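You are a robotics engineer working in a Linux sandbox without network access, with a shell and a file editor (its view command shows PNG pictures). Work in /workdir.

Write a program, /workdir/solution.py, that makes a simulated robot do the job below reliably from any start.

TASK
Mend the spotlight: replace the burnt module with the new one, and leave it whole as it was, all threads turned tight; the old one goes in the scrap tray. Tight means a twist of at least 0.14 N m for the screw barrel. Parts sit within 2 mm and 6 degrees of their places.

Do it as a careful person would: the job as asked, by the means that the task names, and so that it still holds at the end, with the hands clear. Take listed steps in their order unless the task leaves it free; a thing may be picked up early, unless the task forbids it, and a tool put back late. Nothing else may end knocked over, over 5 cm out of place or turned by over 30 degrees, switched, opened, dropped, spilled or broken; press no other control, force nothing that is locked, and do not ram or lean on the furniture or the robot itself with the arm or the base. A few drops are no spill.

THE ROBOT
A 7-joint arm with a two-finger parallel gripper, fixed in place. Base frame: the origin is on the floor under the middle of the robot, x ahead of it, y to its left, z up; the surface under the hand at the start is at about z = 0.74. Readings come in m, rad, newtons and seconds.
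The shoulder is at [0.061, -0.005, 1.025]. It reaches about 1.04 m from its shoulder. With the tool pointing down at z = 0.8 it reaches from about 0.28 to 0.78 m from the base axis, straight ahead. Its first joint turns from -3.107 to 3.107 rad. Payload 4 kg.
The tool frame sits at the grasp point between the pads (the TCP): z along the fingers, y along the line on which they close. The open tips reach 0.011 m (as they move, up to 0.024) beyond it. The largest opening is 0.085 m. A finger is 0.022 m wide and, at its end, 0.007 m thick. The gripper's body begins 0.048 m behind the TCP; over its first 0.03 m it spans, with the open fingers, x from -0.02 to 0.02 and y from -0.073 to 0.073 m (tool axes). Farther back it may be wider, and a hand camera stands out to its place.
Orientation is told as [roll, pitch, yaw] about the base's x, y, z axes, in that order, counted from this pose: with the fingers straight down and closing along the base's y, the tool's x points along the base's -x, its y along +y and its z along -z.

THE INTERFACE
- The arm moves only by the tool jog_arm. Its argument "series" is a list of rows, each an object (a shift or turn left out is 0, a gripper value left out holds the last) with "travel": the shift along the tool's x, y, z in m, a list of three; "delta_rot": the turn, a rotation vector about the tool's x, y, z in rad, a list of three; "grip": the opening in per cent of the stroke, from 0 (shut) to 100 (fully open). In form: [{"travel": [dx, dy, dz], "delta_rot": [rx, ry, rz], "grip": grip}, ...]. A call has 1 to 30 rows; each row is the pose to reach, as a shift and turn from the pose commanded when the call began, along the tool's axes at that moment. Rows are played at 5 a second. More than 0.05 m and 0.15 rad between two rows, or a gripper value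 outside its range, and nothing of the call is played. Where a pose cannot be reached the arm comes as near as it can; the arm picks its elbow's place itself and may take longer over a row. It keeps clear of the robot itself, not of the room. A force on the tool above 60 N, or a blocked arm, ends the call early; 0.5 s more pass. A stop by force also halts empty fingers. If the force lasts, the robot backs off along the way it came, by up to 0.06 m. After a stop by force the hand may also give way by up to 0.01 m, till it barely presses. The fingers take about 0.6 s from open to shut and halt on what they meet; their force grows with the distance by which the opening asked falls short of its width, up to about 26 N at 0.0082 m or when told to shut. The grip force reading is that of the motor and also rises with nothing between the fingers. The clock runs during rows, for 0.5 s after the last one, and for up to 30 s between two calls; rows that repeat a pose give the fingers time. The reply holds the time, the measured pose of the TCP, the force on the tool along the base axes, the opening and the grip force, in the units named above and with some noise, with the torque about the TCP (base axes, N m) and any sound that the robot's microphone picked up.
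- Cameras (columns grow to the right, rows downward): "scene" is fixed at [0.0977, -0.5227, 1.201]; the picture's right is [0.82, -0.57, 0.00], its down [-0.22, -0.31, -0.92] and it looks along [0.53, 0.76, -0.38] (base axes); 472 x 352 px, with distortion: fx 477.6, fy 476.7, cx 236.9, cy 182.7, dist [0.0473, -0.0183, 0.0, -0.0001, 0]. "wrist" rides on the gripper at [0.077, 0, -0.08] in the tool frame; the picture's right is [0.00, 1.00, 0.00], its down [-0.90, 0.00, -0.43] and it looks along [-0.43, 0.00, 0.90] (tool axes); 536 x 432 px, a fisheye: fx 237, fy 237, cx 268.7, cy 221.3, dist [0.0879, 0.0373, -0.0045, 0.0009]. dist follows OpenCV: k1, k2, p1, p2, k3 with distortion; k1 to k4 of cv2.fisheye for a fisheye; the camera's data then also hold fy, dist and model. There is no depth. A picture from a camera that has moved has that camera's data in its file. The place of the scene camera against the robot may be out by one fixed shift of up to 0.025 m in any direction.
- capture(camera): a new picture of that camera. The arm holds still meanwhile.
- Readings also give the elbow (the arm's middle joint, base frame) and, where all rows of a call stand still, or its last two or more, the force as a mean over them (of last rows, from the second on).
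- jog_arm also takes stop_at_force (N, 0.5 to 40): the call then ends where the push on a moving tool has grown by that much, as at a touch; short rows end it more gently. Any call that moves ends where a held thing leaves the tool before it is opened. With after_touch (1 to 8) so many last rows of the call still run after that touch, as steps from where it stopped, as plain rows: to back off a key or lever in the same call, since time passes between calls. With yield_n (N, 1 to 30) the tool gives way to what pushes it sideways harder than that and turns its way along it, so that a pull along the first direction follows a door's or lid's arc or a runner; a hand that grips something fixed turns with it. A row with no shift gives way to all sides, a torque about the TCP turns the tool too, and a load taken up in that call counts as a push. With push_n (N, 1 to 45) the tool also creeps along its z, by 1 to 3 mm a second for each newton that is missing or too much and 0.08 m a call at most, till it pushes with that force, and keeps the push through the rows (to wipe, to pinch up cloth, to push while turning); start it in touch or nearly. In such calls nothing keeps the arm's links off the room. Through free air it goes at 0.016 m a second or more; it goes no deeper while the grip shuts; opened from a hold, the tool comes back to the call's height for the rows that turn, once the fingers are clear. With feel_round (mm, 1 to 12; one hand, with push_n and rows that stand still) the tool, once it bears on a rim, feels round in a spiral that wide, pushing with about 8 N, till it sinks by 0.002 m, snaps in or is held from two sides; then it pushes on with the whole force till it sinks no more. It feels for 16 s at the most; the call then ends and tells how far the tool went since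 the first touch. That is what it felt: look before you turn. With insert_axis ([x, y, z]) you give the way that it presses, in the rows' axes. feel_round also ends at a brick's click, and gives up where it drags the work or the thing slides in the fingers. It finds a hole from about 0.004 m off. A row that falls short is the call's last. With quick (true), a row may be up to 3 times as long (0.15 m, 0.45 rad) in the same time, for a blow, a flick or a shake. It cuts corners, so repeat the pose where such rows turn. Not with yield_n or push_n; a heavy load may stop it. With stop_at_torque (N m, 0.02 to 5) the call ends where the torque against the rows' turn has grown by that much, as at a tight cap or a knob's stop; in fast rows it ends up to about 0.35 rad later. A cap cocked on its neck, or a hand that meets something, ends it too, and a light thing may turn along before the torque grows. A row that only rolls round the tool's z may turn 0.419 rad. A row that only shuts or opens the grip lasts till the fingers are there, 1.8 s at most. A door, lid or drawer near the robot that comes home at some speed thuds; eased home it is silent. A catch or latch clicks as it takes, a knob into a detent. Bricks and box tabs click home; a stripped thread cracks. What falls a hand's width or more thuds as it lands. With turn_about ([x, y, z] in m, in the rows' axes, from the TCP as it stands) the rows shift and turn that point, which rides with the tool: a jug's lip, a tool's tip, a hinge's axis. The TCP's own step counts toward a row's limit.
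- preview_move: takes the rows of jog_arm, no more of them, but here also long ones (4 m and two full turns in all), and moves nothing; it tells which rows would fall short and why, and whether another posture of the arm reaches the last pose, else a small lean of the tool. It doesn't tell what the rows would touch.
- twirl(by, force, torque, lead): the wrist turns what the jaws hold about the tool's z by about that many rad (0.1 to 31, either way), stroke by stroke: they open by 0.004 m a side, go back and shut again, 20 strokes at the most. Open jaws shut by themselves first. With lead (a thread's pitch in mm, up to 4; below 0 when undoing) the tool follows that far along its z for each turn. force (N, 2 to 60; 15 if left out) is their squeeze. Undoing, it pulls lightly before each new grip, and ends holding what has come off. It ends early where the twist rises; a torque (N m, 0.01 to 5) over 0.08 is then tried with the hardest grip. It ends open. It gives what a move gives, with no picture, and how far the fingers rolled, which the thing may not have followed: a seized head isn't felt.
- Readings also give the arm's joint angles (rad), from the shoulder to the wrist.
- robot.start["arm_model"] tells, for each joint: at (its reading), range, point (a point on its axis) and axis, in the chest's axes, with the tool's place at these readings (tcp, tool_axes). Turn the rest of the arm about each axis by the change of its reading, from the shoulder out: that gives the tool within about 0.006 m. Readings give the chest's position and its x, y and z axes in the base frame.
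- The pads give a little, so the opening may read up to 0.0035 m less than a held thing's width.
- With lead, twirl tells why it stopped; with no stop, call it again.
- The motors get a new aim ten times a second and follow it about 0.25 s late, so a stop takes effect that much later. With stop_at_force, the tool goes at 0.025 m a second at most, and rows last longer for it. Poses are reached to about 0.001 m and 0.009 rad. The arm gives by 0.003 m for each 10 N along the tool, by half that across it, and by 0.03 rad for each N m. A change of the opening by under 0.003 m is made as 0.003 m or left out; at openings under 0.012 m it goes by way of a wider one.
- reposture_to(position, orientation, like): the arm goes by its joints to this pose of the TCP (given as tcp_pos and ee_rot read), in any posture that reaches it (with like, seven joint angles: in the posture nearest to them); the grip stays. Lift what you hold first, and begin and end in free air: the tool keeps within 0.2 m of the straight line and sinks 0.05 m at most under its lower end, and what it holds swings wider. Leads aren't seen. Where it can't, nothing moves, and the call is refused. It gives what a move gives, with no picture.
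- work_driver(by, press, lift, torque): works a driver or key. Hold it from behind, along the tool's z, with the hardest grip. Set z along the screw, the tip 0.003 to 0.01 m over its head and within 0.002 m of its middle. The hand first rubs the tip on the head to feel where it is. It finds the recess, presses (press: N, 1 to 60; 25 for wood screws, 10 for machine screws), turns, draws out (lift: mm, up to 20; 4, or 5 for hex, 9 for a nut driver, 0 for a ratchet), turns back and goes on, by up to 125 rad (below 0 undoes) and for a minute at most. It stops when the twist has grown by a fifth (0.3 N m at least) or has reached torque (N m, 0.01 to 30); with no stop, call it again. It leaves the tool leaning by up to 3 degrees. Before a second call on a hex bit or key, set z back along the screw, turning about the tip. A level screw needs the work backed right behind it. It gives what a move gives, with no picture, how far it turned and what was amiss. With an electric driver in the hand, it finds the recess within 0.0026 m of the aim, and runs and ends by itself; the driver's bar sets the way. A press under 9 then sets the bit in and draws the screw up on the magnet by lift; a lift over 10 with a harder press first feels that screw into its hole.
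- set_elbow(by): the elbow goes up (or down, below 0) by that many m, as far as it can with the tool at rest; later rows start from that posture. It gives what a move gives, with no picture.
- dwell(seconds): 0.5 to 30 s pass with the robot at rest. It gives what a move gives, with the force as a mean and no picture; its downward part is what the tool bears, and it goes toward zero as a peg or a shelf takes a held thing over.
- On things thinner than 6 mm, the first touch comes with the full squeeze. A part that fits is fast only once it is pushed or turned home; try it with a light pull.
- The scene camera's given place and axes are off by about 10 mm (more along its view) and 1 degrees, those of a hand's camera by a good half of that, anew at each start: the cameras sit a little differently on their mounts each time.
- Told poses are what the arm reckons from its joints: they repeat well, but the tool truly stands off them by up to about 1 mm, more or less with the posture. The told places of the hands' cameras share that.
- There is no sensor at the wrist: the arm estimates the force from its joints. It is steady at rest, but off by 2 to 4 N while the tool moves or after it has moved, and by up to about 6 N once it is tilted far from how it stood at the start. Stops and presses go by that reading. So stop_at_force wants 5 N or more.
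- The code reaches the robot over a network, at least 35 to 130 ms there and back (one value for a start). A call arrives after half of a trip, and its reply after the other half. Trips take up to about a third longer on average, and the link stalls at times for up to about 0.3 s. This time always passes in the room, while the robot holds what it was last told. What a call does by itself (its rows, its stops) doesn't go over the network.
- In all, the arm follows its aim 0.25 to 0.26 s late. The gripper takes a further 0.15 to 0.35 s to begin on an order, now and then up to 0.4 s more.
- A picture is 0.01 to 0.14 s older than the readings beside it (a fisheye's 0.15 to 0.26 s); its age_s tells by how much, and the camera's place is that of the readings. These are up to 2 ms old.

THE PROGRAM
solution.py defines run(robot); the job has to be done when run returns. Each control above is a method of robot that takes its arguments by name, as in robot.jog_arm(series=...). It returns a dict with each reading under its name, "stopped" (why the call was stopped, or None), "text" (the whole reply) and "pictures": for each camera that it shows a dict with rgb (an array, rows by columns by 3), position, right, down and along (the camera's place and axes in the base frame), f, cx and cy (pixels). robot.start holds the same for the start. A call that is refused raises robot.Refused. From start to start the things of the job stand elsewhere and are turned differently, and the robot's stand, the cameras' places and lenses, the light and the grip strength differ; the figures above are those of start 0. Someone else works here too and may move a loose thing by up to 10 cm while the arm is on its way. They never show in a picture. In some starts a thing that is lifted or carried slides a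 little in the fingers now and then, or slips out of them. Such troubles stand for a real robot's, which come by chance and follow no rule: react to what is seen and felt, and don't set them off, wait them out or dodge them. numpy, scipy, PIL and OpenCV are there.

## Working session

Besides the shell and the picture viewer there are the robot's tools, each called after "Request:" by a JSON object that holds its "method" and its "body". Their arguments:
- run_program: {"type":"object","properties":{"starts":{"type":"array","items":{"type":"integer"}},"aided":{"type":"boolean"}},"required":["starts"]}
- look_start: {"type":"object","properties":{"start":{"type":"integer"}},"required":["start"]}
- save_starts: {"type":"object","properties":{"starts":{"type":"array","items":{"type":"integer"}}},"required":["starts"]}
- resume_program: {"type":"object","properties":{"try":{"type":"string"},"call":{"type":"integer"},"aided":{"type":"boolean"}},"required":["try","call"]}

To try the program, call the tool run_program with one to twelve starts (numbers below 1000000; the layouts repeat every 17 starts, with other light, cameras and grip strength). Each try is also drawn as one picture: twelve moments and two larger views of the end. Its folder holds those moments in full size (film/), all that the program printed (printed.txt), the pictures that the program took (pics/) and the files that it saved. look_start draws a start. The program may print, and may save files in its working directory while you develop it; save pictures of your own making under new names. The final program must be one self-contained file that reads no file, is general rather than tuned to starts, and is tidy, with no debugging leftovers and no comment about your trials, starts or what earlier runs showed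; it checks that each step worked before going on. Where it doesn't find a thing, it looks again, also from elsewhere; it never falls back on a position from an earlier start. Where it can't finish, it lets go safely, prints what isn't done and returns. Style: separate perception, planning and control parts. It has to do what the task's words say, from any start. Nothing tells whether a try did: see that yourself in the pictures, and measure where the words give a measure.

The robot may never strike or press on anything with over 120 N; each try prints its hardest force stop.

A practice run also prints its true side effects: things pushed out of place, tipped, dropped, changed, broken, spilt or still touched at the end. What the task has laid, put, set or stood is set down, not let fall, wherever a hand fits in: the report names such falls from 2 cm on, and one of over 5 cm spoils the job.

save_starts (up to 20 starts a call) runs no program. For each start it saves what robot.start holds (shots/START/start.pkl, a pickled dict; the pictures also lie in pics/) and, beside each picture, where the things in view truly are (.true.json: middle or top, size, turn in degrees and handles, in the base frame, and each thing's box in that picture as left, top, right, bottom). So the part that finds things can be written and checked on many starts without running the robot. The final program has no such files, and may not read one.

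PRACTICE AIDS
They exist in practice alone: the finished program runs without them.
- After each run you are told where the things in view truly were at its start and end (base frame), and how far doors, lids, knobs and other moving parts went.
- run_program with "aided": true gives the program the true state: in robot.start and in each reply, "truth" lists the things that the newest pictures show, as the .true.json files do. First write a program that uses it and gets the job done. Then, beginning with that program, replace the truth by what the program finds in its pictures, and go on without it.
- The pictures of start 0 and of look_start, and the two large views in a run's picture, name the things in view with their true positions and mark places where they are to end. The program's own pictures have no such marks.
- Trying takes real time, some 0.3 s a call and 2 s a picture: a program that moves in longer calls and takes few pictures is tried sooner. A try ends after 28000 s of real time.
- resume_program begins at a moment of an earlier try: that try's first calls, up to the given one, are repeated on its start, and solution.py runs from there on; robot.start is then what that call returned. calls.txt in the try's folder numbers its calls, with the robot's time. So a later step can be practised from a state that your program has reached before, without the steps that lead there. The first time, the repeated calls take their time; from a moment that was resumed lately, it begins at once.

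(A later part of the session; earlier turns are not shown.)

```bash
cd /workdir && cp -r src src_027 && cat build.sh && wc -l src/* && cat src/a_head.py src/b_perception.py
```

```text
#!/bin/sh
cd /workdir; cat src/a_head.py src/b_perception.py src/c_planning.py src/d_control.py > clean.py
cp clean.py solution.py
[ "$1" = final ] || cat src/z_debug.py >> solution.py
[ -n "$2" ] && cat $2 >> solution.py
python3 -m py_compile solution.py && wc -l solution.py
  261 src/a_head.py
  285 src/b_perception.py
  191 src/c_planning.py
  570 src/d_control.py
   73 src/z_debug.py
 1380 total
"""Mend the spotlight: take it apart, swap the burnt module for the new one, and rebuild it.

The file has five parts: geometry, descriptions of the things and the hand, perception (edge
models fitted to wrist pictures), planning (where to look, grip and park), and control (arm
motions, checked skills and the job itself). Units are metres, radians, newtons and seconds.
"""
from dataclasses import dataclass

import cv2
import numpy as np
from scipy.spatial.transform import Rotation


# =================================================================================================
# Geometry
# =================================================================================================

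def turn(x=0.0, y=0.0, z=0.0):
    """The rotation matrix of a rotation vector."""
    return cv2.Rodrigues(np.array([x, y, z], float))[0]


def unit(vectors):
    return vectors / (np.linalg.norm(vectors, axis=-1, keepdims=True) + 1e-12)


def apart(a, b):
    """The horizontal distance between points."""
    return np.linalg.norm(np.asarray(a)[..., :2] - np.asarray(b)[..., :2], axis=-1)


class Pose:
    """A rigid placement: position p and rotation matrix R."""

    def __init__(self, p=(0.0, 0.0, 0.0), R=np.eye(3)):
        self.p = np.array(p, float)
        self.R = np.array(R, float)

    def __matmul__(self, other):
        return Pose(self.apply(other.p), self.R @ other.R)

    def inverse(self):
        return Pose(-self.R.T @ self.p, self.R.T)

    def apply(self, points):
        return points @ self.R.T + self.p

    def nudged(self, shift=(0.0, 0.0, 0.0), rotation=(0.0, 0.0, 0.0)):
        """Shifted and turned along its own axes."""
        return self @ Pose(shift, turn(*rotation))

    def shifted(self, x=0.0, y=0.0, z=0.0):
        """Shifted along the axes of the frame that it is given in."""
        return Pose(self.p + (x, y, z), self.R)

    def at_height(self, z):
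        return self.shifted(z=z - self.z)

    def step_to(self, other):
        """The shift and rotation vector, in its own axes, that lead to another pose."""
        step = self.inverse() @ other
        return step.p, Rotation.from_matrix(step.R).as_rotvec()

    @property
    def z(self):
        return self.p[2]

    @property
    def yaw(self):
        return np.arctan2(-self.R[0, 1], self.R[1, 1])

    @property
    def tilt(self):
        return np.arccos(np.clip(self.R[2, 2], -1.0, 1.0))


def upright(place, z, yaw):
    return Pose((place[0], place[1], z), turn(z=yaw))


# =================================================================================================
# The things and the hand
# =================================================================================================

class Outline:
    """Points on the edges of a solid.

    Each has a tangent, the normals of the two faces that meet there, and a shade: 1 where the
    inner side is known to be the lighter one, -1 for the outer side, 0 if it can be either.
    """

    def __init__(self, *pieces):
        self.points, self.tangents, self.faces, self.shades = map(np.concatenate, zip(*pieces))


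def level_edge(points, outward, hole=False, thin=False, under=False, shade=0):
    """A piece of outline where a top face (or an underside) meets a wall.

    The edge of a thin plate counts only where its wall is out of sight, for the two edges of
    that wall can't be told apart.
    """
    cap = np.tile([0.0, 0.0, -1.0 if under else 1.0], (len(points), 1))
    faces = [0.45 * cap - outward] * 2 if thin else [cap, cap if hole else outward]
    return points, np.cross(cap, outward), np.stack(faces, axis=1), np.full(len(points), shade)


def spokes(count):
    angles = np.arange(count) * 2 * np.pi / count
    return np.column_stack([np.cos(angles), np.sin(angles), np.zeros(count)])


def corners(x, y, z=0.0):
    return np.array([[x, y, z], [-x, y, z], [-x, -y, z], [x, -y, z]])


def ring(radius, z=0.0, x=0.0, **kind):
    outward = spokes(int(np.clip(radius * 3500, 12, 64)))
    return level_edge(outward * radius + (x, 0.0, z), outward, **kind)


def frame(length, width, z=0.0, trim=0.06, **kind):
    """A rectangle, without the given share of each side at its corners."""
    ends = corners(length / 2, width / 2, z)
    shares = np.linspace(trim, 1 - trim, 14)[:, None]
    points = np.vstack([a + (b - a) * shares for a, b in zip(ends, np.roll(ends, -1, axis=0))])
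    return level_edge(points, np.repeat(np.roll(spokes(4), -1, axis=0), len(shares), axis=0), **kind)


def pin_holes(z=0.0, under=False):
    return [ring(0.002, z, x, hole=True, under=under) for x in (0.014, -0.014)]


def stroke(start, end, count):
    """A straight piece of outline that is seen from every side."""
    tangent = unit(np.subtract(end, start))
    return (np.linspace(start, end, count), np.tile(tangent, (count, 1)),
            np.tile([[1.0, 0.0, 0.0], [-1.0, 0.0, 0.0]], (count, 1, 1)), np.zeros(count))


@dataclass(frozen=True)
class Colour:
    """Ranges of hue (degrees, -90 to 270), saturation and value."""
    hue: tuple = (-90, 270)
    saturation: tuple = (0.0, 1.0)
    value: tuple = (0.0, 1.0)


@dataclass(frozen=True, eq=False)
class Thing:
    """Something to be seen. Its frame sits in the middle of its top, x along its length."""
    name: str
    outline: Outline
    colour: Colour
    probes: np.ndarray          # points that show this colour
    length: float = 0.0
    width: float = 0.0
    height: float = 0.0
    level: float = 0.0          # of its top over the bench, when it is in its place
    grip: float = 0.0           # how far below its top the finger tips take it
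    entry: float = 0.0          # how far over its seat it first meets the lamp

    @property
    def is_round(self):
        return self.length == self.width

    @property
    def box(self):
        return np.vstack([corners(self.length / 2, self.width / 2, z) for z in (0.0, -self.height)])

    def span(self, hold):
        """Its size across the jaws, given its pose in the tool frame."""
        return self.length if abs(hold.R[1, 0]) > 0.7 else self.width


PALE = Colour(saturation=(0.0, 0.3), value=(0.22, 1.0))

BARREL = Thing(
    "screw barrel",
    Outline(ring(0.0283, -0.0006, thin=True), ring(0.0194, hole=True), ring(0.029, -0.066, under=True)),
    PALE, spokes(8) * 0.024, 0.058, 0.058, 0.066, level=0.122, grip=0.04, entry=0.058)
LENS = Thing(
    "frosted lens",
    Outline(ring(0.0233), ring(0.0234, -0.009, under=True)),
    PALE, np.vstack([spokes(8) * 0.019, spokes(4) * 0.008]), 0.047, 0.047, 0.013,
    level=0.118, grip=0.0075, entry=0.004)
CUP = Thing(
    "reflector cup",
    Outline(ring(0.0231, shade=1), ring(0.0209, hole=True, shade=-1)),
    Colour(), spokes(4) * 0.022, 0.046, 0.046, 0.031, level=0.109, grip=0.012, entry=0.007)
CLAMP = Thing(
    "module clamp",
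    Outline(frame(0.038, 0.03), ring(0.0091, hole=True), *pin_holes(),
            frame(0.038, 0.03, -0.009, under=True)),
    Colour((12, 30), (0.42, 1.0), (0.25, 1.0)), corners(0.013, 0.01), 0.038, 0.03, 0.009,
    level=0.085, grip=0.0075, entry=0.006)
OLD_MODULE = Thing(
    "burnt module",
    Outline(frame(0.0378, 0.0278, thin=True)),
    Colour((18, 50), (0.22, 0.65), (0.12, 0.85)), corners(0.0155, 0.0105), 0.038, 0.028, 0.003,
    level=0.076, grip=0.006)
NEW_MODULE = Thing(
    "new module",
    Outline(frame(0.0378, 0.0278, thin=True), ring(0.0068, 0.0004, hole=True), *pin_holes()),
    Colour((30, 65), (0.4, 1.0), (0.3, 1.0)), spokes(4) * 0.002, 0.038, 0.028, 0.003,
    level=0.076, grip=0.006, entry=0.009)
BODY = Thing(
    "spotlight body",
    Outline(ring(0.0242, shade=1), frame(0.061, 0.061, -0.0072, trim=0.1)),
    Colour(), corners(0.025, 0.025, -0.007), 0.062, 0.062, 0.058, level=0.0635)
TRAY = Thing(
    "scrap tray",
    Outline(frame(0.1266, 0.096, -0.0015, trim=0.12, shade=-1)),
    Colour((-15, 14), (0.35, 1.0), (0.15, 1.0)), corners(0.035, 0.025, -0.013), 0.13, 0.1, 0.03,
    level=0.03)

STAND_LEVEL = 0.021     # the top of the new module over the bench, on its stand
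PIN_LEVEL = 0.082
TRAY_FLOOR = 0.005
THREAD_LENGTH = 0.0045
THREAD_ANGLE = 6 * np.pi

# The silhouette of the fully opened pads, in the tool frame.
FINGERS = Thing(
    "fingers",
    Outline(*[stroke(np.multiply(start, (1, side, 1)), np.multiply(end, (1, side, 1)), count)
              for side in (1, -1) for start, end, count in (
                  ((0.00983, 0.04406, 0.00927), (0.01034, 0.04782, 0.00880), 8),
                  ((0.01095, 0.04921, 0.00697), (0.01062, 0.04957, 0.00108), 6),
                  ((0.00571, 0.04292, 0.01171), (-0.00643, 0.04280, 0.01146), 10),
                  ((-0.01104, 0.04276, 0.00325), (-0.01060, 0.04252, -0.02004), 16))]),
    Colour(value=(0.0, 0.3)), np.vstack([corners(0.004, 0.043, z) for z in (0.004, -0.012)]))

FULLY_OPEN = 0.085
WORK_YAW = -np.pi / 2                           # leaves the wrist room to roll either way
FINGERS_DOWN = np.diag([-1.0, 1.0, -1.0])       # the tool's axes at roll, pitch and yaw 0
GIVEN_CAMERA = Pose((0.077, 0.0, -0.0798), turn(y=-np.arcsin(0.43)) @ turn(z=np.pi / 2))


def tip_reach(opening):
    """How far the finger tips stand beyond the TCP; they swing on links as the jaws shut."""
    return np.sqrt(0.0575 ** 2 - (opening / 2 - 0.0055) ** 2) - 0.033


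def squared_by_pads(part, hold):
    """Where a part goes, in the tool frame, as the pads shut on it: centred, and square to them."""
    axis = hold.R[:, 2]
    rotation = turn(y=np.arctan2(-axis[0], -axis[2])) @ FINGERS_DOWN
    quarters = 0 if part.is_round else round(Pose(R=rotation.T @ hold.R).yaw / (np.pi / 2))
    return Pose(hold.p * (1, 0, 1), rotation @ turn(z=quarters * np.pi / 2))


def hand_boxes(opening):
    """The corners of boxes round the pads, the links and the palm, in the tool frame."""
    tip, inner = tip_reach(opening), opening / 2
    spans = [((-0.04, 0.0), (-0.045, 0.045), (-0.07, -0.046))]
    for side in (1, -1):
        spans.append(((-0.012, 0.012), (side * inner, side * (inner + 0.013)), (tip - 0.04, tip)))
        spans.append(((-0.02, 0.018), (side * inner, side * 0.075), (-0.07, tip - 0.036)))
    return [np.array([(x, y, z) for x in xs for y in ys for z in zs]) for xs, ys, zs in spans]


# =================================================================================================
# Perception
# =================================================================================================

# How far a fit may stray from its guess: shifts and turns along the thing's own axes.
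ON_LEVEL = (0.01, 0.01, 0.0007, 0.0, 0.0, 0.3)
UPRIGHT = (0.01, 0.01, 0.005, 0.0, 0.0, 0.3)
FREE = (0.01, 0.01, 0.01, 0.2, 0.2, 0.3)
FIRMLY_HELD = (0.0004, 0.0003, 0.0006, 0.003, 0.003, 0.01)
SLID_STRAIGHT = (0.0003, 0.0003, 0.005, 0.003, 0.005, 0.01)
SLID = (0.005, 0.0003, 0.005, 0.003, 0.05, 0.01)

RECOGNISED = 0.62       # the share of an outline that has to lie on edges of the picture
SHADE_RANGE = 0.25      # from farther off, a narrow rim doesn't show lighter than what is round it


class Picture:
    """A fisheye picture of the wrist camera, with the tool's pose at that moment."""

    def __init__(self, data, tool):
        self.image = cv2.GaussianBlur(np.asarray(data["rgb"], np.float32), (0, 0), 0.6)
        self.hsv = cv2.cvtColor(np.minimum(self.image / 255, 1), cv2.COLOR_RGB2HSV)
        self.hsv[..., 0] = (self.hsv[..., 0] + 90) % 360 - 90
        self.glare = cv2.erode(self.image.mean(axis=2), np.ones((3, 3), np.uint8)) > 238
        self.grain = self._edge_directions()
        self.focus = np.array([data["f"], data["fy"]])
        self.centre = np.array([data["cx"], data["cy"]])
        self.bend = np.append(np.asarray(data["dist"])[::-1], 1.0)
        axes = np.column_stack([data["right"], data["down"], data["along"]])
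        camera = Pose(data["position"], Rotation.from_matrix(axes).as_matrix())
        by_camera = camera @ GIVEN_CAMERA.inverse()
        self.tool = Pose((by_camera.p + 2 * tool.p) / 3, by_camera.R)

    def _edge_directions(self):
        """For each pixel, the cosine and sine of twice its edge's angle, faded where it is faint."""
        dx, dy = (cv2.Sobel(self.image, cv2.CV_32F, *order) / 8 for order in ((1, 0), (0, 1)))
        xx, yy, xy = (dx * dx).mean(axis=2), (dy * dy).mean(axis=2), (dx * dy).mean(axis=2)
        return cv2.GaussianBlur(np.dstack([xx - yy, 2 * xy]) / (xx + yy + 25)[..., None], (0, 0), 1.0)

    def project(self, points):
        """The pixels of points in the camera's frame."""
        off_axis = np.hypot(points[..., 0], points[..., 1]) + 1e-9
        angle = np.arctan2(off_axis, points[..., 2])
        scale = angle * np.polyval(self.bend, angle ** 2) / off_axis
        return points[..., :2] * scale[..., None] * self.focus + self.centre

    def rays(self, pixels):
        """The directions of pixels in the camera's frame."""
        flat = (pixels - self.centre) / self.focus
        angles = np.linspace(0.0, 1.5, 200)
        angle = np.interp(np.linalg.norm(flat, axis=1), angles * np.polyval(self.bend, angles ** 2), angles)
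        return np.column_stack([unit(flat) * np.sin(angle)[:, None], np.cos(angle)])

    def nearest_edges(self, pixels, normals, shades, reach):
        """For each pixel: how far along its normal the likeliest edge lies, and its contrast."""
        steps = np.arange(-reach - 1.5, reach + 1.51, 0.5)
        lines = pixels[:, None] + steps[:, None] * normals[:, None]
        along = (normals[:, ::-1] * (1, -1))[:, None]
        profiles = np.array([cv2.remap(self.image, (lines + side * along).astype(np.float32), None,
                                       cv2.INTER_CUBIC) for side in (-0.8, 0.0, 0.8)])
        fall = (profiles[:, :, :-2] - profiles[:, :, 2:]).mean(axis=0)
        contrast = np.sqrt((fall ** 2).mean(axis=2)) * (fall.mean(axis=2) * shades[:, None] >= 0)
        askew = np.sqrt(((profiles[0] - profiles[2])[:, 2:-2] ** 2).mean(axis=2)) / 1.6
        before, here, after = contrast[:, :-2], contrast[:, 1:-1], contrast[:, 2:]
        steps = steps[2:-2]
        peaks = (here >= before) & (here > after) & (askew < 0.4 * here + 0.5)
        merit = peaks * here / (here + 8) * np.exp(-(steps / reach) ** 2 / 2)
        best = np.arange(len(pixels)), merit.argmax(axis=1)
        curve = np.minimum(before[best] - 2 * here[best] + after[best], -1e-6)
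        fraction = np.clip((before[best] - after[best]) / curve, -1, 1) / 4
        return steps[best[1]] + fraction, here[best] * (merit[best] > 0)


def look_up(image, pixels):
    """The image's values at the nearest pixels."""
    columns = np.clip(np.rint(pixels[..., 0]), 0, image.shape[1] - 1).astype(int)
    rows = np.clip(np.rint(pixels[..., 1]), 0, image.shape[0] - 1).astype(int)
    return image[rows, columns]


class View:
    """A picture with the camera's pose in some frame, and boxes that block its sight."""

    def __init__(self, picture, camera, blinds=()):
        self.picture, self.camera = picture, camera
        self.open = np.zeros(picture.image.shape[:2], np.uint8)
        cv2.circle(self.open, tuple(int(c) for c in picture.centre), int(1.2 * picture.focus[0]), 1, -1)
        self.open[:3] = self.open[-3:] = self.open[:, :3] = self.open[:, -3:] = 0
        for box in blinds:
            between = (box[:, None] + box[None]).reshape(-1, 3) / 2
            cv2.fillConvexPoly(self.open, cv2.convexHull(np.rint(self.project(between)).astype(np.int32)), 0)

    def project(self, points):
        return self.picture.project((points - self.camera.p) @ self.camera.R)

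    def sees(self, pixels):
        return look_up(self.open, pixels) > 0

    def colours(self, points):
        return cv2.remap(self.picture.image, self.project(points)[None].astype(np.float32), None, cv2.INTER_LINEAR)

    def grid(self, z, pitch=2.0):
        """The points at height z that lie behind a grid of pixels."""
        rows, columns = self.open.shape
        pixels = np.mgrid[0:columns:pitch, 0:rows:pitch].reshape(2, -1).T
        rays = self.picture.rays(pixels[self.sees(pixels)]) @ self.camera.R.T
        rays = rays[rays[:, 2] < -0.35]
        return self.camera.p + rays * ((z - self.camera.z) / rays[:, 2:])

    def facing(self, outline, pose):
        """Which points of an outline lie on the side that is turned to the camera."""
        toward = unit(pose.inverse().apply(self.camera.p) - outline.points)
        return np.einsum("nfk,nk->nf", outline.faces, toward).max(axis=1) > 0.25

    def trace(self, points, tangents):
        """The pixels of edge points, and the edge's outward normals in the picture."""
        pixels = self.project(points)
        along = self.project(points + 1e-4 * tangents) - pixels
        return pixels, unit(along[..., ::-1] * (-1, 1))

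    def coloured(self, thing, rotation, places):
        """At which of the places the picture has the thing's colour."""
        pixels = self.project(places[:, None] + thing.probes @ rotation.T)
        low, high = np.transpose([thing.colour.hue, thing.colour.saturation, thing.colour.value])
        hsv = look_up(self.picture.hsv, pixels)
        return ((hsv >= low) & (hsv <= high)).all(axis=2).mean(axis=1) > 0.7

    def likeness(self, thing, rotation, places):
        """How well the picture's edges follow the thing's outline at each place, up to 1."""
        outline = thing.outline
        chosen = np.flatnonzero(self.facing(outline, Pose(places.mean(axis=0), rotation)))
        chosen = chosen[::max(1, len(chosen) // 40)]
        pixels, normals = self.trace(places[:, None] + outline.points[chosen] @ rotation.T,
                                     outline.tangents[chosen] @ rotation.T)
        grain, x, y = look_up(self.picture.grain, pixels), normals[..., 0], normals[..., 1]
        return ((grain[..., 0] * (x * x - y * y) + grain[..., 1] * 2 * x * y) * self.sees(pixels)).mean(axis=1)

    def is_bare(self, centre, radius):
        """Whether a level disc is in sight and shows nothing but the plain grey bench."""
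        steps = np.arange(-radius, radius + 1e-6, 0.002)
        x, y = np.meshgrid(steps, steps)
        pixels = self.project(np.dstack([x, y, 0 * x]) + centre)
        disc = np.hypot(x, y) <= radius
        seen = disc & (cv2.erode(look_up(self.open, pixels), np.ones((7, 7), np.uint8)) > 0)
        if seen.sum() < 0.6 * disc.sum():
            return False
        patch = np.log(cv2.GaussianBlur(look_up(self.picture.image, pixels), (0, 0), 1.0) + 10)
        steep = cv2.morphologyEx(patch, cv2.MORPH_GRADIENT, np.ones((3, 3), np.uint8)).max(axis=2)
        saturation = np.median(look_up(self.picture.hsv, pixels)[seen, 1])
        return (steep[seen] > 0.22).sum() < 6 and saturation < 0.3


@dataclass
class Match:
    pose: Pose
    support: float      # the share of the outline found, in the view that shows least of it


def fit(thing, views, guess, spread, reaches=(4.0, 2.5, 1.5, 1.5)):
    """Move a guessed pose until the thing's outline lies on the edges in all the views.

    Beside the pose, the state holds a slight change of scale, so that edges that bloom don't
    pass for depth, and a slight shift of each view but the first, for the arm's own errors.
    """
    outline = thing.outline
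    sigma = np.concatenate([spread, [0.008], [0.0, 0.0], np.full(2 * len(views) - 2, 0.7)])
    state = np.zeros(len(sigma))

    def placed(values):
        return guess.nudged(values[:3], values[3:6]).apply(outline.points * (1 + values[6]))

    for reach in reaches:
        pose, points = guess.nudged(state[:3], state[3:6]), placed(state)
        varied = np.array([placed(state[:7] + change) for change in 1e-5 * np.eye(7)])
        found = []
        for index, view in enumerate(views):
            own = slice(7 + 2 * index, 9 + 2 * index)
            facing = view.facing(outline, pose)
            pixels, normals = view.trace(points, outline.tangents @ pose.R.T)
            seen = facing & view.sees(pixels) & ~look_up(view.picture.glare, pixels)
            if seen.sum() <= 0.4 * facing.sum():
                return Match(guess, 0.0)
            pixels, normals = pixels[seen], normals[seen]
            slopes = np.zeros((len(pixels), len(state)))
            slopes[:, :7] = ((view.project(varied[:, seen]) - pixels) * normals).sum(axis=2).T / 1e-5
            slopes[:, own] = normals
            shades = outline.shades[seen] * (np.linalg.norm(pose.p - view.camera.p) < SHADE_RANGE)
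            edges = view.picture.nearest_edges(pixels + state[own], normals, shades, reach)
            found.append((slopes * sigma, *edges))
        step = robust_step(*map(np.concatenate, zip(*found)), state / np.maximum(sigma, 1e-12), reach)
        state += step * sigma
    support = min(np.mean((np.abs(offsets - slopes @ step) < 0.9) & (contrast > 3.5))
                  for slopes, offsets, contrast in found)
    plausible = abs(state[6]) < 0.03 and np.abs(state[7:]).max() < 4.0
    return Match(guess.nudged(state[:3], state[3:6]), support * plausible)


def robust_step(slopes, offsets, contrast, strayed, reach):
    """A least squares step, in sigmas, that heeds clear edges and ignores stray ones."""
    step = np.zeros(len(strayed))
    for tolerance in reach / np.array([1, 2, 3, 4, 4]):
        weights = 4 * contrast ** 2 / (contrast ** 2 + 36) / (1 + ((offsets - slopes @ step) / tolerance) ** 2)
        step = np.linalg.solve(slopes.T @ (slopes * weights[:, None]) + np.eye(len(step)),
                               slopes.T @ (weights * offsets) - strayed)
    return step


def search(thing, views, trials, spread, tries=5):
    """The best match among trial poses, which come as pairs of a rotation and many places."""
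    view, ranked = views[0], []
    for rotation, places in trials:
        places = places[view.coloured(thing, rotation, places)]
        if len(places):
            batches = np.array_split(places, len(places) // 4000 + 1)
            scores = np.concatenate([view.likeness(thing, rotation, batch) for batch in batches])
            for _ in range(tries):
                best = scores.argmax()
                ranked.append((scores[best], Pose(places[best], rotation)))
                scores[np.linalg.norm(places - places[best], axis=1) < 0.004] = 0.0
    ranked.sort(key=lambda entry: -entry[0])
    matches = [fit(thing, views, pose, spread) for score, pose in ranked[:tries] if score > 0.15]
    return max(matches, key=lambda match: match.support, default=Match(Pose(), 0.0))


def search_level(thing, views, z, near, radius, spread=UPRIGHT, taken=()):
    """Look for a thing that stands upright with its top at about z, within a radius of a place."""
    places = views[0].grid(z)
    places = places[apart(places, near) < radius]
    for place in taken:
        places = places[apart(places, place) > 0.025]
    yaws = [WORK_YAW] if thing.is_round else WORK_YAW + np.radians(np.arange(-90, 90, 7.5))
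    return search(thing, views, [(turn(z=yaw), places) for yaw in yaws], spread)


def body_rise(before, after, body):
    """How far the spotlight's body has risen between two views, judged by its near corners."""
    points = np.mgrid[-34:35, -34:35, -7:-6].reshape(3, -1).T * 0.001
    points = body.apply(points[np.hypot(points[:, 0], points[:, 1]) > 0.034])
    points = points[apart(points, before.camera.p) < apart(body.p, before.camera.p)]
    rises = np.arange(-0.004, 0.0161, 0.001)
    shown = before.colours(points).ravel()
    likeness = [np.corrcoef(shown, after.colours(points + (0.0, 0.0, rise)).ravel())[0, 1] for rise in rises]
    return rises[np.argmax(likeness)]


class Eye:
    """The wrist camera."""

    def __init__(self, robot):
        self.robot = robot
        self.mount = GIVEN_CAMERA

    def picture(self, tool):
        return Picture(self.robot.capture(camera="wrist")["pictures"]["wrist"], tool)

    def calibrate(self, pictures):
        """Find how the camera truly sits on the hand, from pictures of the open fingers."""
        views = [View(picture, GIVEN_CAMERA) for picture in pictures]
        places = np.mgrid[-14:15, -14:15, -14:15].reshape(3, -1).T * 0.0013
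        match = search(FINGERS, views, [(np.eye(3), places)], (0.01, 0.01, 0.01, 0.01, 0.01, 0.01))
        if match.support > RECOGNISED:
            self.mount = match.pose.inverse() @ GIVEN_CAMERA
        return match.support > RECOGNISED

    def view(self, picture, opening, load=()):
        """A picture as a view of the room, past the hand and the box of what it holds."""
        blinds = [picture.tool.apply(box) for box in (*hand_boxes(opening), *load)]
        return View(picture, picture.tool @ self.mount, blinds)

    def find_in_hand(self, picture, part, expected):
        """The match of a part between the pads, in the tool frame, and whether it has slid."""
        views = [View(picture, self.mount)]
        firm = fit(part, views, expected, FIRMLY_HELD, reaches=(2.5, 1.5, 1.5))
        in_place = np.linalg.norm(np.subtract(*views[0].project(np.array([firm.pose.p, expected.p])))) < 2.0
        if in_place and firm.support > 0.8:
            return firm, False
        places = np.mgrid[-18:19, 0:1, -24:40].reshape(3, -1).T * 0.0008
        straight = search(part, views, [(expected.R, expected.p + places[places[:, 0] == 0])], SLID_STRAIGHT, 2)
        trials = [(turn(y=pitch) @ expected.R, expected.p + places) for pitch in np.arange(-0.3, 0.31, 0.1)]
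        anyhow = search(part, views, trials, SLID)
        if in_place and firm.support > max(straight.support - 0.1, anyhow.support - 0.2):
            return firm, False
        return straight if straight.support > anyhow.support - 0.12 else anyhow, True
```

```bash
cd /workdir && cat src/c_planning.py
```

```text
# =================================================================================================
# Planning
# =================================================================================================

SHOULDER = np.array([0.06, 0.0, 1.025])
HAND_LENGTH = 0.3095            # from the wrist's bend to the TCP
ARM_LENGTH = 0.724              # from the shoulder to the wrist's bend, with the elbow still bent
LOOKOUT_Z = 1.08
LOOKOUTS = ((0.53, 0.2), (0.53, -0.05), (0.45, 0.42), (0.48, -0.3), (0.38, 0.1))
ANY_SPIN = np.radians(np.arange(0, 360, 10))
JAW_PLAY = 0.014                # how much wider than a part the jaws open round it


def pointing_down(place, z, yaw=WORK_YAW):
    return upright(place, z, yaw) @ Pose(R=FINGERS_DOWN)


def overreach(tool):
    """The horizontal shift by which a tool pose lies beyond the arm's reach."""
    arm = tool.p - HAND_LENGTH * tool.R[:, 2] - SHOULDER
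    allowed = np.sqrt(max(ARM_LENGTH ** 2 - arm[2] ** 2, 0.0))
    return arm[:2] * max(0.0, 1 - allowed / np.linalg.norm(arm[:2]))


def pulled_in(tool):
    return tool.shifted(*-overreach(tool))


def wrist_roll(tool):
    """How far the last joint is from its stop; it rolls the way that tightens, up to a full turn."""
    return (np.arctan2(tool.p[1], tool.p[0]) - tool.yaw) % (2 * np.pi)


def wrist_allows(tool):
    return 0.25 < wrist_roll(tool) < 0.35 + np.pi


def leaned_to_reach(tool, pivot, axis):
    """The pose leaned about an axis through a point on its z by as little as it takes, or None."""
    for lean in sorted(np.arange(-0.5, 0.51, 0.01), key=abs):
        leaned = tool.nudged((0.0, 0.0, pivot), lean * np.asarray(axis)).nudged((0.0, 0.0, -pivot))
        if not overreach(leaned.shifted(z=0.04)).any():
            return leaned
    return None


class World:
    """What is known of the bench and the things on it."""

    def __init__(self):
        self.bench_readings = []
        self.lamp = None            # the pose of the spotlight's body
        self.stand = None           # where the new module was found
        self.stack = [OLD_MODULE, CLAMP, CUP, LENS, BARREL]     # what sits on it, bottom up
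        self.places = {}            # where each thing was last seen
        self.overviews = []

    @property
    def bench(self):
        return float(np.median(self.bench_readings)) if self.bench_readings else 0.74

    @property
    def lamp_top(self):
        return self.bench + max([PIN_LEVEL] + [part.level for part in self.stack])

    @property
    def skyline(self):
        """The height that clears everything, wherever the loose parts stand."""
        return max([self.lamp_top] + [pose.z for pose in self.places.values()])

    def seat(self, part):
        return self.lamp.at_height(self.bench + part.level)

    def on_lamp(self, pose):
        return apart(pose.p, self.lamp.p) < 0.005 and pose.z > self.lamp.z

    def obstacles(self, besides=()):
        """Upright cylinders (middle, radius, top) round the known things, but those at some places."""
        found = [(self.lamp.p, 0.062, self.bench + 0.02), (self.lamp.p, 0.044, self.bench + 0.057),
                 (self.lamp.p, 0.03, self.lamp_top), (self.stand.p, 0.035, self.stand.z)]
        found += [(pose.p, np.hypot(thing.length, 0.0 if thing.is_round else thing.width) / 2, pose.z)
                  for thing, pose in self.places.items()]
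        return [entry for entry in found if all(apart(entry[0], place) > 0.012 for place in besides)]

    def clearance(self, grasp, besides=()):
        """The least gap between the hand with its camera and the things round a grasped part."""
        finger = (0.0, grasp.opening / 2 + 0.008, tip_reach(grasp.opening) - 0.01)
        balls = [(finger, 0.012), ((0.0, grasp.opening / 2 + 0.02, -0.03), 0.02), ((0.0, 0.055, -0.06), 0.025)]
        balls += [(np.multiply(centre, (1, -1, 1)), size) for centre, size in balls]
        balls += [(GIVEN_CAMERA.p, 0.03), ((0.0, 0.0, -0.095), 0.045)]
        return min(max(apart(point, middle) - radius, point[2] - top) - size
                   for centre, size in balls for point in [grasp.tool.apply(np.array(centre))]
                   for middle, radius, top in self.obstacles([grasp.pose.p, *besides]))


@dataclass
class Grasp:
    """A part at a pose, with the tool that takes or holds it there."""
    part: Thing
    tool: Pose
    hold: Pose      # the part in the tool frame

    @property
    def pose(self):
        return self.tool @ self.hold

    @property
    def opening(self):
        return self.part.span(self.hold) + JAW_PLAY


def handiest(world, grasps, besides=()):
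    """Of some grasps, the one with room round it that is nearest to the usual attitude, or None."""
    def cost(grasp):
        cramped = max(0.0, 0.008 - world.clearance(grasp, besides))
        swing = np.linalg.norm(grasp.tool.step_to(pointing_down(grasp.tool.p, grasp.tool.z))[1])
        crosswise = grasp.part.span(grasp.hold) != grasp.part.width
        return 600 * cramped + swing + 2 * crosswise + 3 * (np.pi - grasp.tool.tilt)
    return min((grasp for grasp in grasps if wrist_allows(grasp.tool)), key=cost, default=None)


def viewpoint(place, z):
    """The tool pose from which the camera looks almost straight down on a place."""
    return pointing_down(place, z).nudged((-0.062, 0.0, 0.0))


def plan_grip(world, part, pose, besides=()):
    """The grasp that takes a part from above, or None if the arm can't get there."""
    grasps = []
    for spin in WORK_YAW - pose.yaw + ANY_SPIN if part.is_round else ANY_SPIN[::9]:
        attitude = Pose(R=turn(z=spin) @ FINGERS_DOWN)
        tip = tip_reach(part.span(attitude.inverse()))
        tool = leaned_to_reach(pose @ attitude.shifted(z=tip - part.grip), tip, (0, 1, 0))
        if tool:
            grasps.append(Grasp(part, tool, tool.inverse() @ pose))
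    return handiest(world, grasps, besides)


def part_in_the_way(world, grasp):
    """A taller part on the bench that has to make room for a grasp, or None."""
    if world.clearance(grasp) > 0.003:
        return None
    for other, pose in sorted(world.places.items(), key=lambda entry: apart(entry[1].p, grasp.pose.p)):
        if other.is_round and pose.z > grasp.pose.z + 0.002 and not world.on_lamp(pose):
            freed = plan_grip(world, grasp.part, grasp.pose, [pose.p])
            if world.clearance(freed, [pose.p]) > world.clearance(grasp) + 0.002:
                return other
    return None


def plan_setting(world, part, hold, goal, spins):
    """The pose for a held part, turned about the vertical by one of the spins to suit the arm."""
    tools = [goal.nudged(rotation=(0.0, 0.0, spin)) @ hold.inverse() for spin in spins]
    grasp = handiest(world, [Grasp(part, tool, hold) for tool in tools
                             if not overreach(tool.shifted(z=part.entry + 0.015)).any()])
    return grasp and grasp.pose


def plan_scrapping(world, hold):
    """The pose for the held old module on the middle of the tray's floor."""
    tray = world.places[TRAY]
    sideways = unit(np.cross(tray.p - SHOULDER, (0.0, 0.0, 1.0)))
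    tools = [upright(tray.p, world.bench + TRAY_FLOOR + OLD_MODULE.height, yaw) @ hold.inverse()
             for yaw in WORK_YAW + ANY_SPIN]
    tools = [leaned_to_reach(tool, hold.z, sideways @ tool.R) for tool in tools]
    grasp = handiest(world, [Grasp(OLD_MODULE, tool, hold) for tool in tools if tool])
    return grasp and grasp.pose


def parking_spots(world):
    """Bare spots on the robot's side of the lamp, well away from everything, the nearest first."""
    grid = np.mgrid[-0.4:0.4:0.015, -0.4:0.4:0.015].reshape(2, -1).T + world.lamp.p[:2]
    distance = apart(grid, SHOULDER)
    grid = grid[(distance > 0.33) & (distance < 0.66) & (grid[:, 0] < world.lamp.p[0] - 0.1)]
    for middle, radius, _ in world.obstacles():
        grid = grid[apart(grid, middle) > radius + 0.085]
    for place in grid[np.argsort(apart(grid, world.lamp.p))]:
        spot = np.append(place, world.bench)
        if any(view.is_bare(spot, 0.07) for view in world.overviews):
            yield spot


def likeliest_offset(misses):
    """Where a seat most likely is against its measured place, given the offsets that missed it."""
    offsets = np.mgrid[-15:16, -15:16, 0:1].reshape(3, -1).T * 0.0002
    belief = np.exp(-(np.linalg.norm(offsets, axis=1) / 0.0013) ** 2)
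    for miss in misses:
        belief *= 1 - 0.9 * np.exp(-(apart(offsets, miss) / 0.0009) ** 2)
    return offsets[belief.argmax()]
```

```bash
cd /workdir && sed -n 1,300p src/d_control.py
```

```text
# =================================================================================================
# Control
# =================================================================================================

TOUCH = 6.0             # the force that ends a careful move
STROKE = 3.0            # one turn of the wrist on the barrel
TIGHT = 0.22            # the twist that has to be felt at the end, well over the 0.14 N m asked for
TIGHTENING_GRIP = 22.0
ATTEMPTS = 5


class Mishap(Exception):
    """A step went wrong in a way that may be put right."""


class Blocked(Mishap):
    """A part has to be moved aside first."""

    def __init__(self, part):
        super().__init__(f"the {part.name} is in the way")
        self.part = part


class Failure(Exception):
    """The job can't go on."""


class Arm:
    """Moves to poses in the base frame, and keeps the latest readings."""

    def __init__(self, robot):
        self.robot = robot
        self.sounds = []
        self._note(robot.start)
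        self.aim = self.pose

    def _note(self, reply):
        self.reply = reply
        self.pose = Pose(reply["tcp_pos"], Rotation.from_euler("xyz", reply["ee_rot"]).as_matrix() @ FINGERS_DOWN)
        self.opening = reply["gripper_width"]
        if reply.get("heard"):
            self.sounds.append(str(reply["heard"]))

    def heard(self, sound):
        return any(sound in entry for entry in self.sounds)

    def _play(self, poses, opening=None, **stops):
        """Run through poses, five a second; tell whether the last one was reached."""
        rows = []
        for pose in poses:
            shift, rotation = self.aim.step_to(pose)
            rows.append({"travel": shift.round(7).tolist(), "delta_rot": rotation.round(7).tolist()})
            if opening is not None:
                rows[-1]["grip"] = float(np.clip(100 * opening / FULLY_OPEN, 0, 100))
        self._note(self.robot.jog_arm(series=rows, **stops))
        arrived = not self.reply["stopped"] and "out of reach" not in self.reply["text"]
        self.aim = poses[-1] if arrived else self.pose
        return arrived

    def _follow(self, goal, shares, **options):
        start = self.aim
        shift, rotation = start.step_to(goal)
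        poses = [start.nudged(shift * share, rotation * share) for share in shares]
        return all(self._play(poses[i:i + 28], **options) for i in range(0, len(poses), 28))

    def unfold(self, goal):
        """Take up an elbow-up posture with the fingers down."""
        bearing = np.arctan2(goal.p[1], goal.p[0] - SHOULDER[0])
        posture = [bearing, 0.4, 0.0, 1.3, 0.0, 1.45, np.pi - bearing + goal.yaw]
        self._note(self.robot.reposture_to(position=goal.p.tolist(), orientation=[0.0, 0.0, float(goal.yaw)],
                                           like=[float(angle) for angle in posture]))
        self.aim = self.pose

    def glide(self, goal, opening=None):
        """Move through free air, easing in and out."""
        goal = pulled_in(goal)
        shift, rotation = self.aim.step_to(goal)
        count = 2 + int(max(np.linalg.norm(shift) / 0.028, np.linalg.norm(rotation) / 0.09))
        shares = (1 - np.cos(np.pi * np.arange(1, count + 1) / count)) / 2
        if not self._follow(goal, [*shares, 1.0], opening=opening):
            raise Mishap("the arm was stopped on its way")
        shift, rotation = self.aim.step_to(self.pose)
        if np.linalg.norm(shift) < 0.004:
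            self.aim = self.aim.nudged(shift / 4, rotation / 4)

    def creep(self, goal, speed, force=None, turn_speed=0.1):
        """Move slowly, until the push grows by the force if one is given; tell whether it got there."""
        shift, rotation = self.aim.step_to(goal)
        count = 1 + int(5 * max(np.linalg.norm(shift) / speed, np.linalg.norm(rotation) / turn_speed))
        stops = {"stop_at_force": force} if force else {}
        return self._follow(pulled_in(goal), np.arange(1, count + 1) / count, **stops)

    def roll_to(self, roll, speed, lead=0.0):
        """Turn about the tool's own z, advancing by the lead for each radian; tell how far it turned."""
        start = wrist_roll(self.aim)
        count = 1 + int(5 * abs(roll - start) / speed)
        self._play([self.aim.nudged((0.0, 0.0, lead * angle), (0.0, 0.0, angle))
                    for angle in (roll - start) * np.arange(1, count + 1) / count])
        return wrist_roll(self.aim) - start

    def grip(self, opening):
        self._play([self.aim], opening)

    def wait(self, seconds=0.5):
        self._note(self.robot.dwell(seconds=seconds))

    def twist(self):
        """The torque about the vertical, as a mean at rest."""
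        first = self.reply["torque"][2]
        self.wait()
        return (first + self.reply["torque"][2]) / 2


class Mender:
    """The skills that the job is made of. Each checks its result and raises if it is wrong."""

    def __init__(self, robot):
        self.arm, self.eye, self.world = Arm(robot), Eye(robot), World()
        self.held = None        # the part in the hand
        self.hold = None        # its pose in the tool frame
        self.slides = 0         # how often it has been seen to slide

    # ----- looking

    def look(self):
        """A view of the room from where the hand is; what it holds is measured too."""
        picture = self.eye.picture(self.arm.pose)
        if not self.held:
            return self.eye.view(picture, self.arm.opening)
        if self.arm.opening < self.held.span(self.hold) - 0.006:
            raise Mishap(f"the {self.held.name} has left the fingers")
        match, slid = self.eye.find_in_hand(picture, self.held, self.hold)
        if match.support < 0.5:
            raise Mishap(f"the {self.held.name} can't be made out in the fingers")
        if slid:
            self.slides += np.linalg.norm(match.pose.p - self.hold.p) > 0.0005
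            self.hold = match.pose
        return self.eye.view(picture, self.arm.opening, [self.hold.apply(self.held.box)])

    def look_twice(self, place, z):
        """Two views from high up, a little apart, which tell real things from printed ones."""
        views = []
        for side in (0.035, -0.035):
            self.travel(pointing_down(place, z).shifted(y=side))
            views.append(self.look())
        return views

    def calibrate(self):
        self.arm.unfold(pointing_down(LOOKOUTS[0], LOOKOUT_Z))
        self.arm.grip(FULLY_OPEN)
        for place in LOOKOUTS:
            if self.eye.calibrate([view.picture for view in self.look_twice(place, LOOKOUT_Z)]):
                return
        raise Failure("the fingers can't be made out in the wrist camera")

    def survey(self):
        """Find the spotlight, the new module and the tray."""
        world = self.world
        self.calibrate()
        wanted = {BARREL: BARREL.level, NEW_MODULE: STAND_LEVEL, TRAY: TRAY.level}
        for place in LOOKOUTS:
            views = self.look_twice(place, LOOKOUT_Z)
            world.overviews += views
            for thing, level in list(wanted.items()):
                match = search_level(thing, views, world.bench + level, place, 0.45)
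                if match.support > 0.75:
                    world.places[thing] = match.pose.at_height(world.bench + level)
                    del wanted[thing]
            if not wanted:
                break
        else:
            raise Failure("there is no " + " and no ".join(thing.name for thing in wanted) + " in sight")
        world.lamp = world.places[BARREL].shifted(z=BODY.level - BARREL.level)
        world.stand = world.places[NEW_MODULE]
        views = self.look_twice(world.lamp.p[:2] - (0.16, 0.0), world.bench + 0.22)
        self.eye.calibrate([view.picture for view in views])
        world.overviews = views + world.overviews

    def sightings(self, thing):
        """Guesses of where a thing is: where it was last, then wherever it shows from high up."""
        world = self.world
        last = world.places.get(thing) or world.seat(thing)
        yield last
        taken = [pose.p for other, pose in world.places.items() if other not in (thing, TRAY)]
        near = pulled_in(pointing_down(last.p, LOOKOUT_Z)).p
        for place, z in [(near, world.bench + 0.22)] + [(place, LOOKOUT_Z) for place in LOOKOUTS]:
            views = self.look_twice(place, z)
            for ground in (world.bench, world.stand.z - NEW_MODULE.height):
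                match = search_level(thing, views, ground + thing.height, last.p, 0.3, taken=taken)
                if match.support > 0.75:
                    yield match.pose.at_height(ground + thing.height)
            if thing is not TRAY and apart(last.p, world.lamp.p) < 0.04:
                yield from (world.seat(thing).shifted(z=rise) for rise in (0.0, 0.0045, 0.009))

    def sight(self, thing, guess):
        """Look straight down on a thing near a guessed pose: its pose or None, and the view."""
        for _ in range(3):
            self.travel(viewpoint(guess.p, max(self.clear_height(), guess.z + 0.04)))
            view = self.look()
            match = search_level(thing, [view], guess.z, guess.p, 0.02, ON_LEVEL)
            if match.support < 0.7:
                break
            if apart(match.pose.p, guess.p) < 0.012:
                return match.pose, view
            guess = match.pose
        return None, view

    def locate(self, part):
        """Measure a part from above and from where it is about to be gripped."""
        for guess in self.sightings(part):
            pose, above = self.sight(part, guess)
            grasp = pose and plan_grip(self.world, part, pose)
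            if not grasp:
                continue
            self.world.places[part] = pose
            other = part_in_the_way(self.world, grasp)
            if other:
                raise Blocked(other)
            self.travel(grasp.tool.at_height(pose.z + 0.036), grasp.opening)
            match = fit(part, [above, self.look()], pose, UPRIGHT, reaches=(6.0, 4.0, 2.5, 1.5, 1.5))
            if match.support > RECOGNISED:
                self.world.places[part] = match.pose
                return match.pose
        raise Failure(f"the {part.name} is nowhere in sight and in reach")

    def locate_tray(self):
        for guess in self.sightings(TRAY):
            pose, _ = self.sight(TRAY, guess)
            if pose:
                self.world.places[TRAY] = pose
                return pose
        raise Failure("the scrap tray is nowhere in sight")

    def locate_seat(self, part):
        """Where a part belongs, measured on what it has to go onto."""
        world = self.world
        guide = world.stack[-1] if part.is_round else BODY
        pose, _ = self.sight(guide, world.seat(guide))
        if not pose:
            raise Mishap(f"the {guide.name} doesn't show where it belongs")
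        if guide is BODY:
            world.lamp = pose
        earlier = world.lamp if part in (NEW_MODULE, BARREL) else world.places[world.stack[-1]]
        level = part.level + (THREAD_LENGTH if part is BARREL else 0.0)
        return upright((pose.p + earlier.p) / 2, world.bench + level, world.lamp.yaw)

    # ----- carrying

    def clear_height(self):
        """The TCP height at which the fingers and their load pass over everything."""
        lowest = self.hold.apply(self.held.box)[:, 2].max() + self.held.height / 5 if self.held else 0.0
        return self.world.skyline + 0.014 + max(lowest, tip_reach(0.0))

    def travel(self, goal, opening=None):
        """Go up, across over everything, and down to a tool pose."""
        arm = self.arm
        if arm.aim.z < max(self.clear_height(), goal.z) - 0.004:
            arm.glide(arm.aim.at_height(max(self.clear_height(), goal.z)))
        over = goal.at_height(max(self.clear_height(), goal.z))
        arm.glide(over, opening)
        if goal.z < over.z - 1e-6 and not arm.creep(goal, 0.025, force=10.0):
            raise Mishap("the hand met something on its way down")

    def take_hold(self, part):
        """Find a part and shut the fingers on it."""
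        arm, world = self.arm, self.world
        pose = self.locate(part)
        if part in world.stack and world.on_lamp(pose) and len(world.bench_readings) < 5:
            world.bench_readings.append(pose.z - part.level)
            world.lamp = upright(pose.p, world.bench + BODY.level, world.lamp.yaw if part.is_round else pose.yaw)
        grasp = plan_grip(world, part, pose)
        if not grasp:
            raise Failure(f"the {part.name} is out of reach")
        over = grasp.tool.at_height(pose.z + 0.03)
        if np.linalg.norm(arm.aim.step_to(over)[1]) < 0.1:
            arm.glide(over)
        else:
            self.travel(over, grasp.opening)
        if not arm.creep(grasp.tool, 0.025, force=8.0) and arm.pose.z > grasp.tool.z + 0.004:
            raise Mishap(f"the fingers met something on their way to the {part.name}")
        return pose

    def shut_on(self, part, pose):
        """Shut the fingers on a part that stands between them, and measure how it is held."""
        self.arm.grip(0.0)
        picture = self.eye.picture(self.arm.pose)
        expected = squared_by_pads(part, picture.tool.inverse() @ pose)
        if abs(self.arm.opening - part.span(expected)) > 0.004:
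            raise Mishap(f"the fingers didn't shut on the {part.name}")
        match, _ = self.eye.find_in_hand(picture, part, expected)
        if match.support < 0.5:
            raise Mishap(f"the {part.name} can't be made out in the fingers")
        self.held, self.hold = part, match.pose

    def pick(self, part):
        """Take a part from wherever it is, undoing what holds it, and lift it clear."""
        arm, world = self.arm, self.world
        pose = self.take_hold(part)
        fastened = world.on_lamp(pose) and part in (BARREL, CLAMP)
        if fastened and part is BARREL:
```

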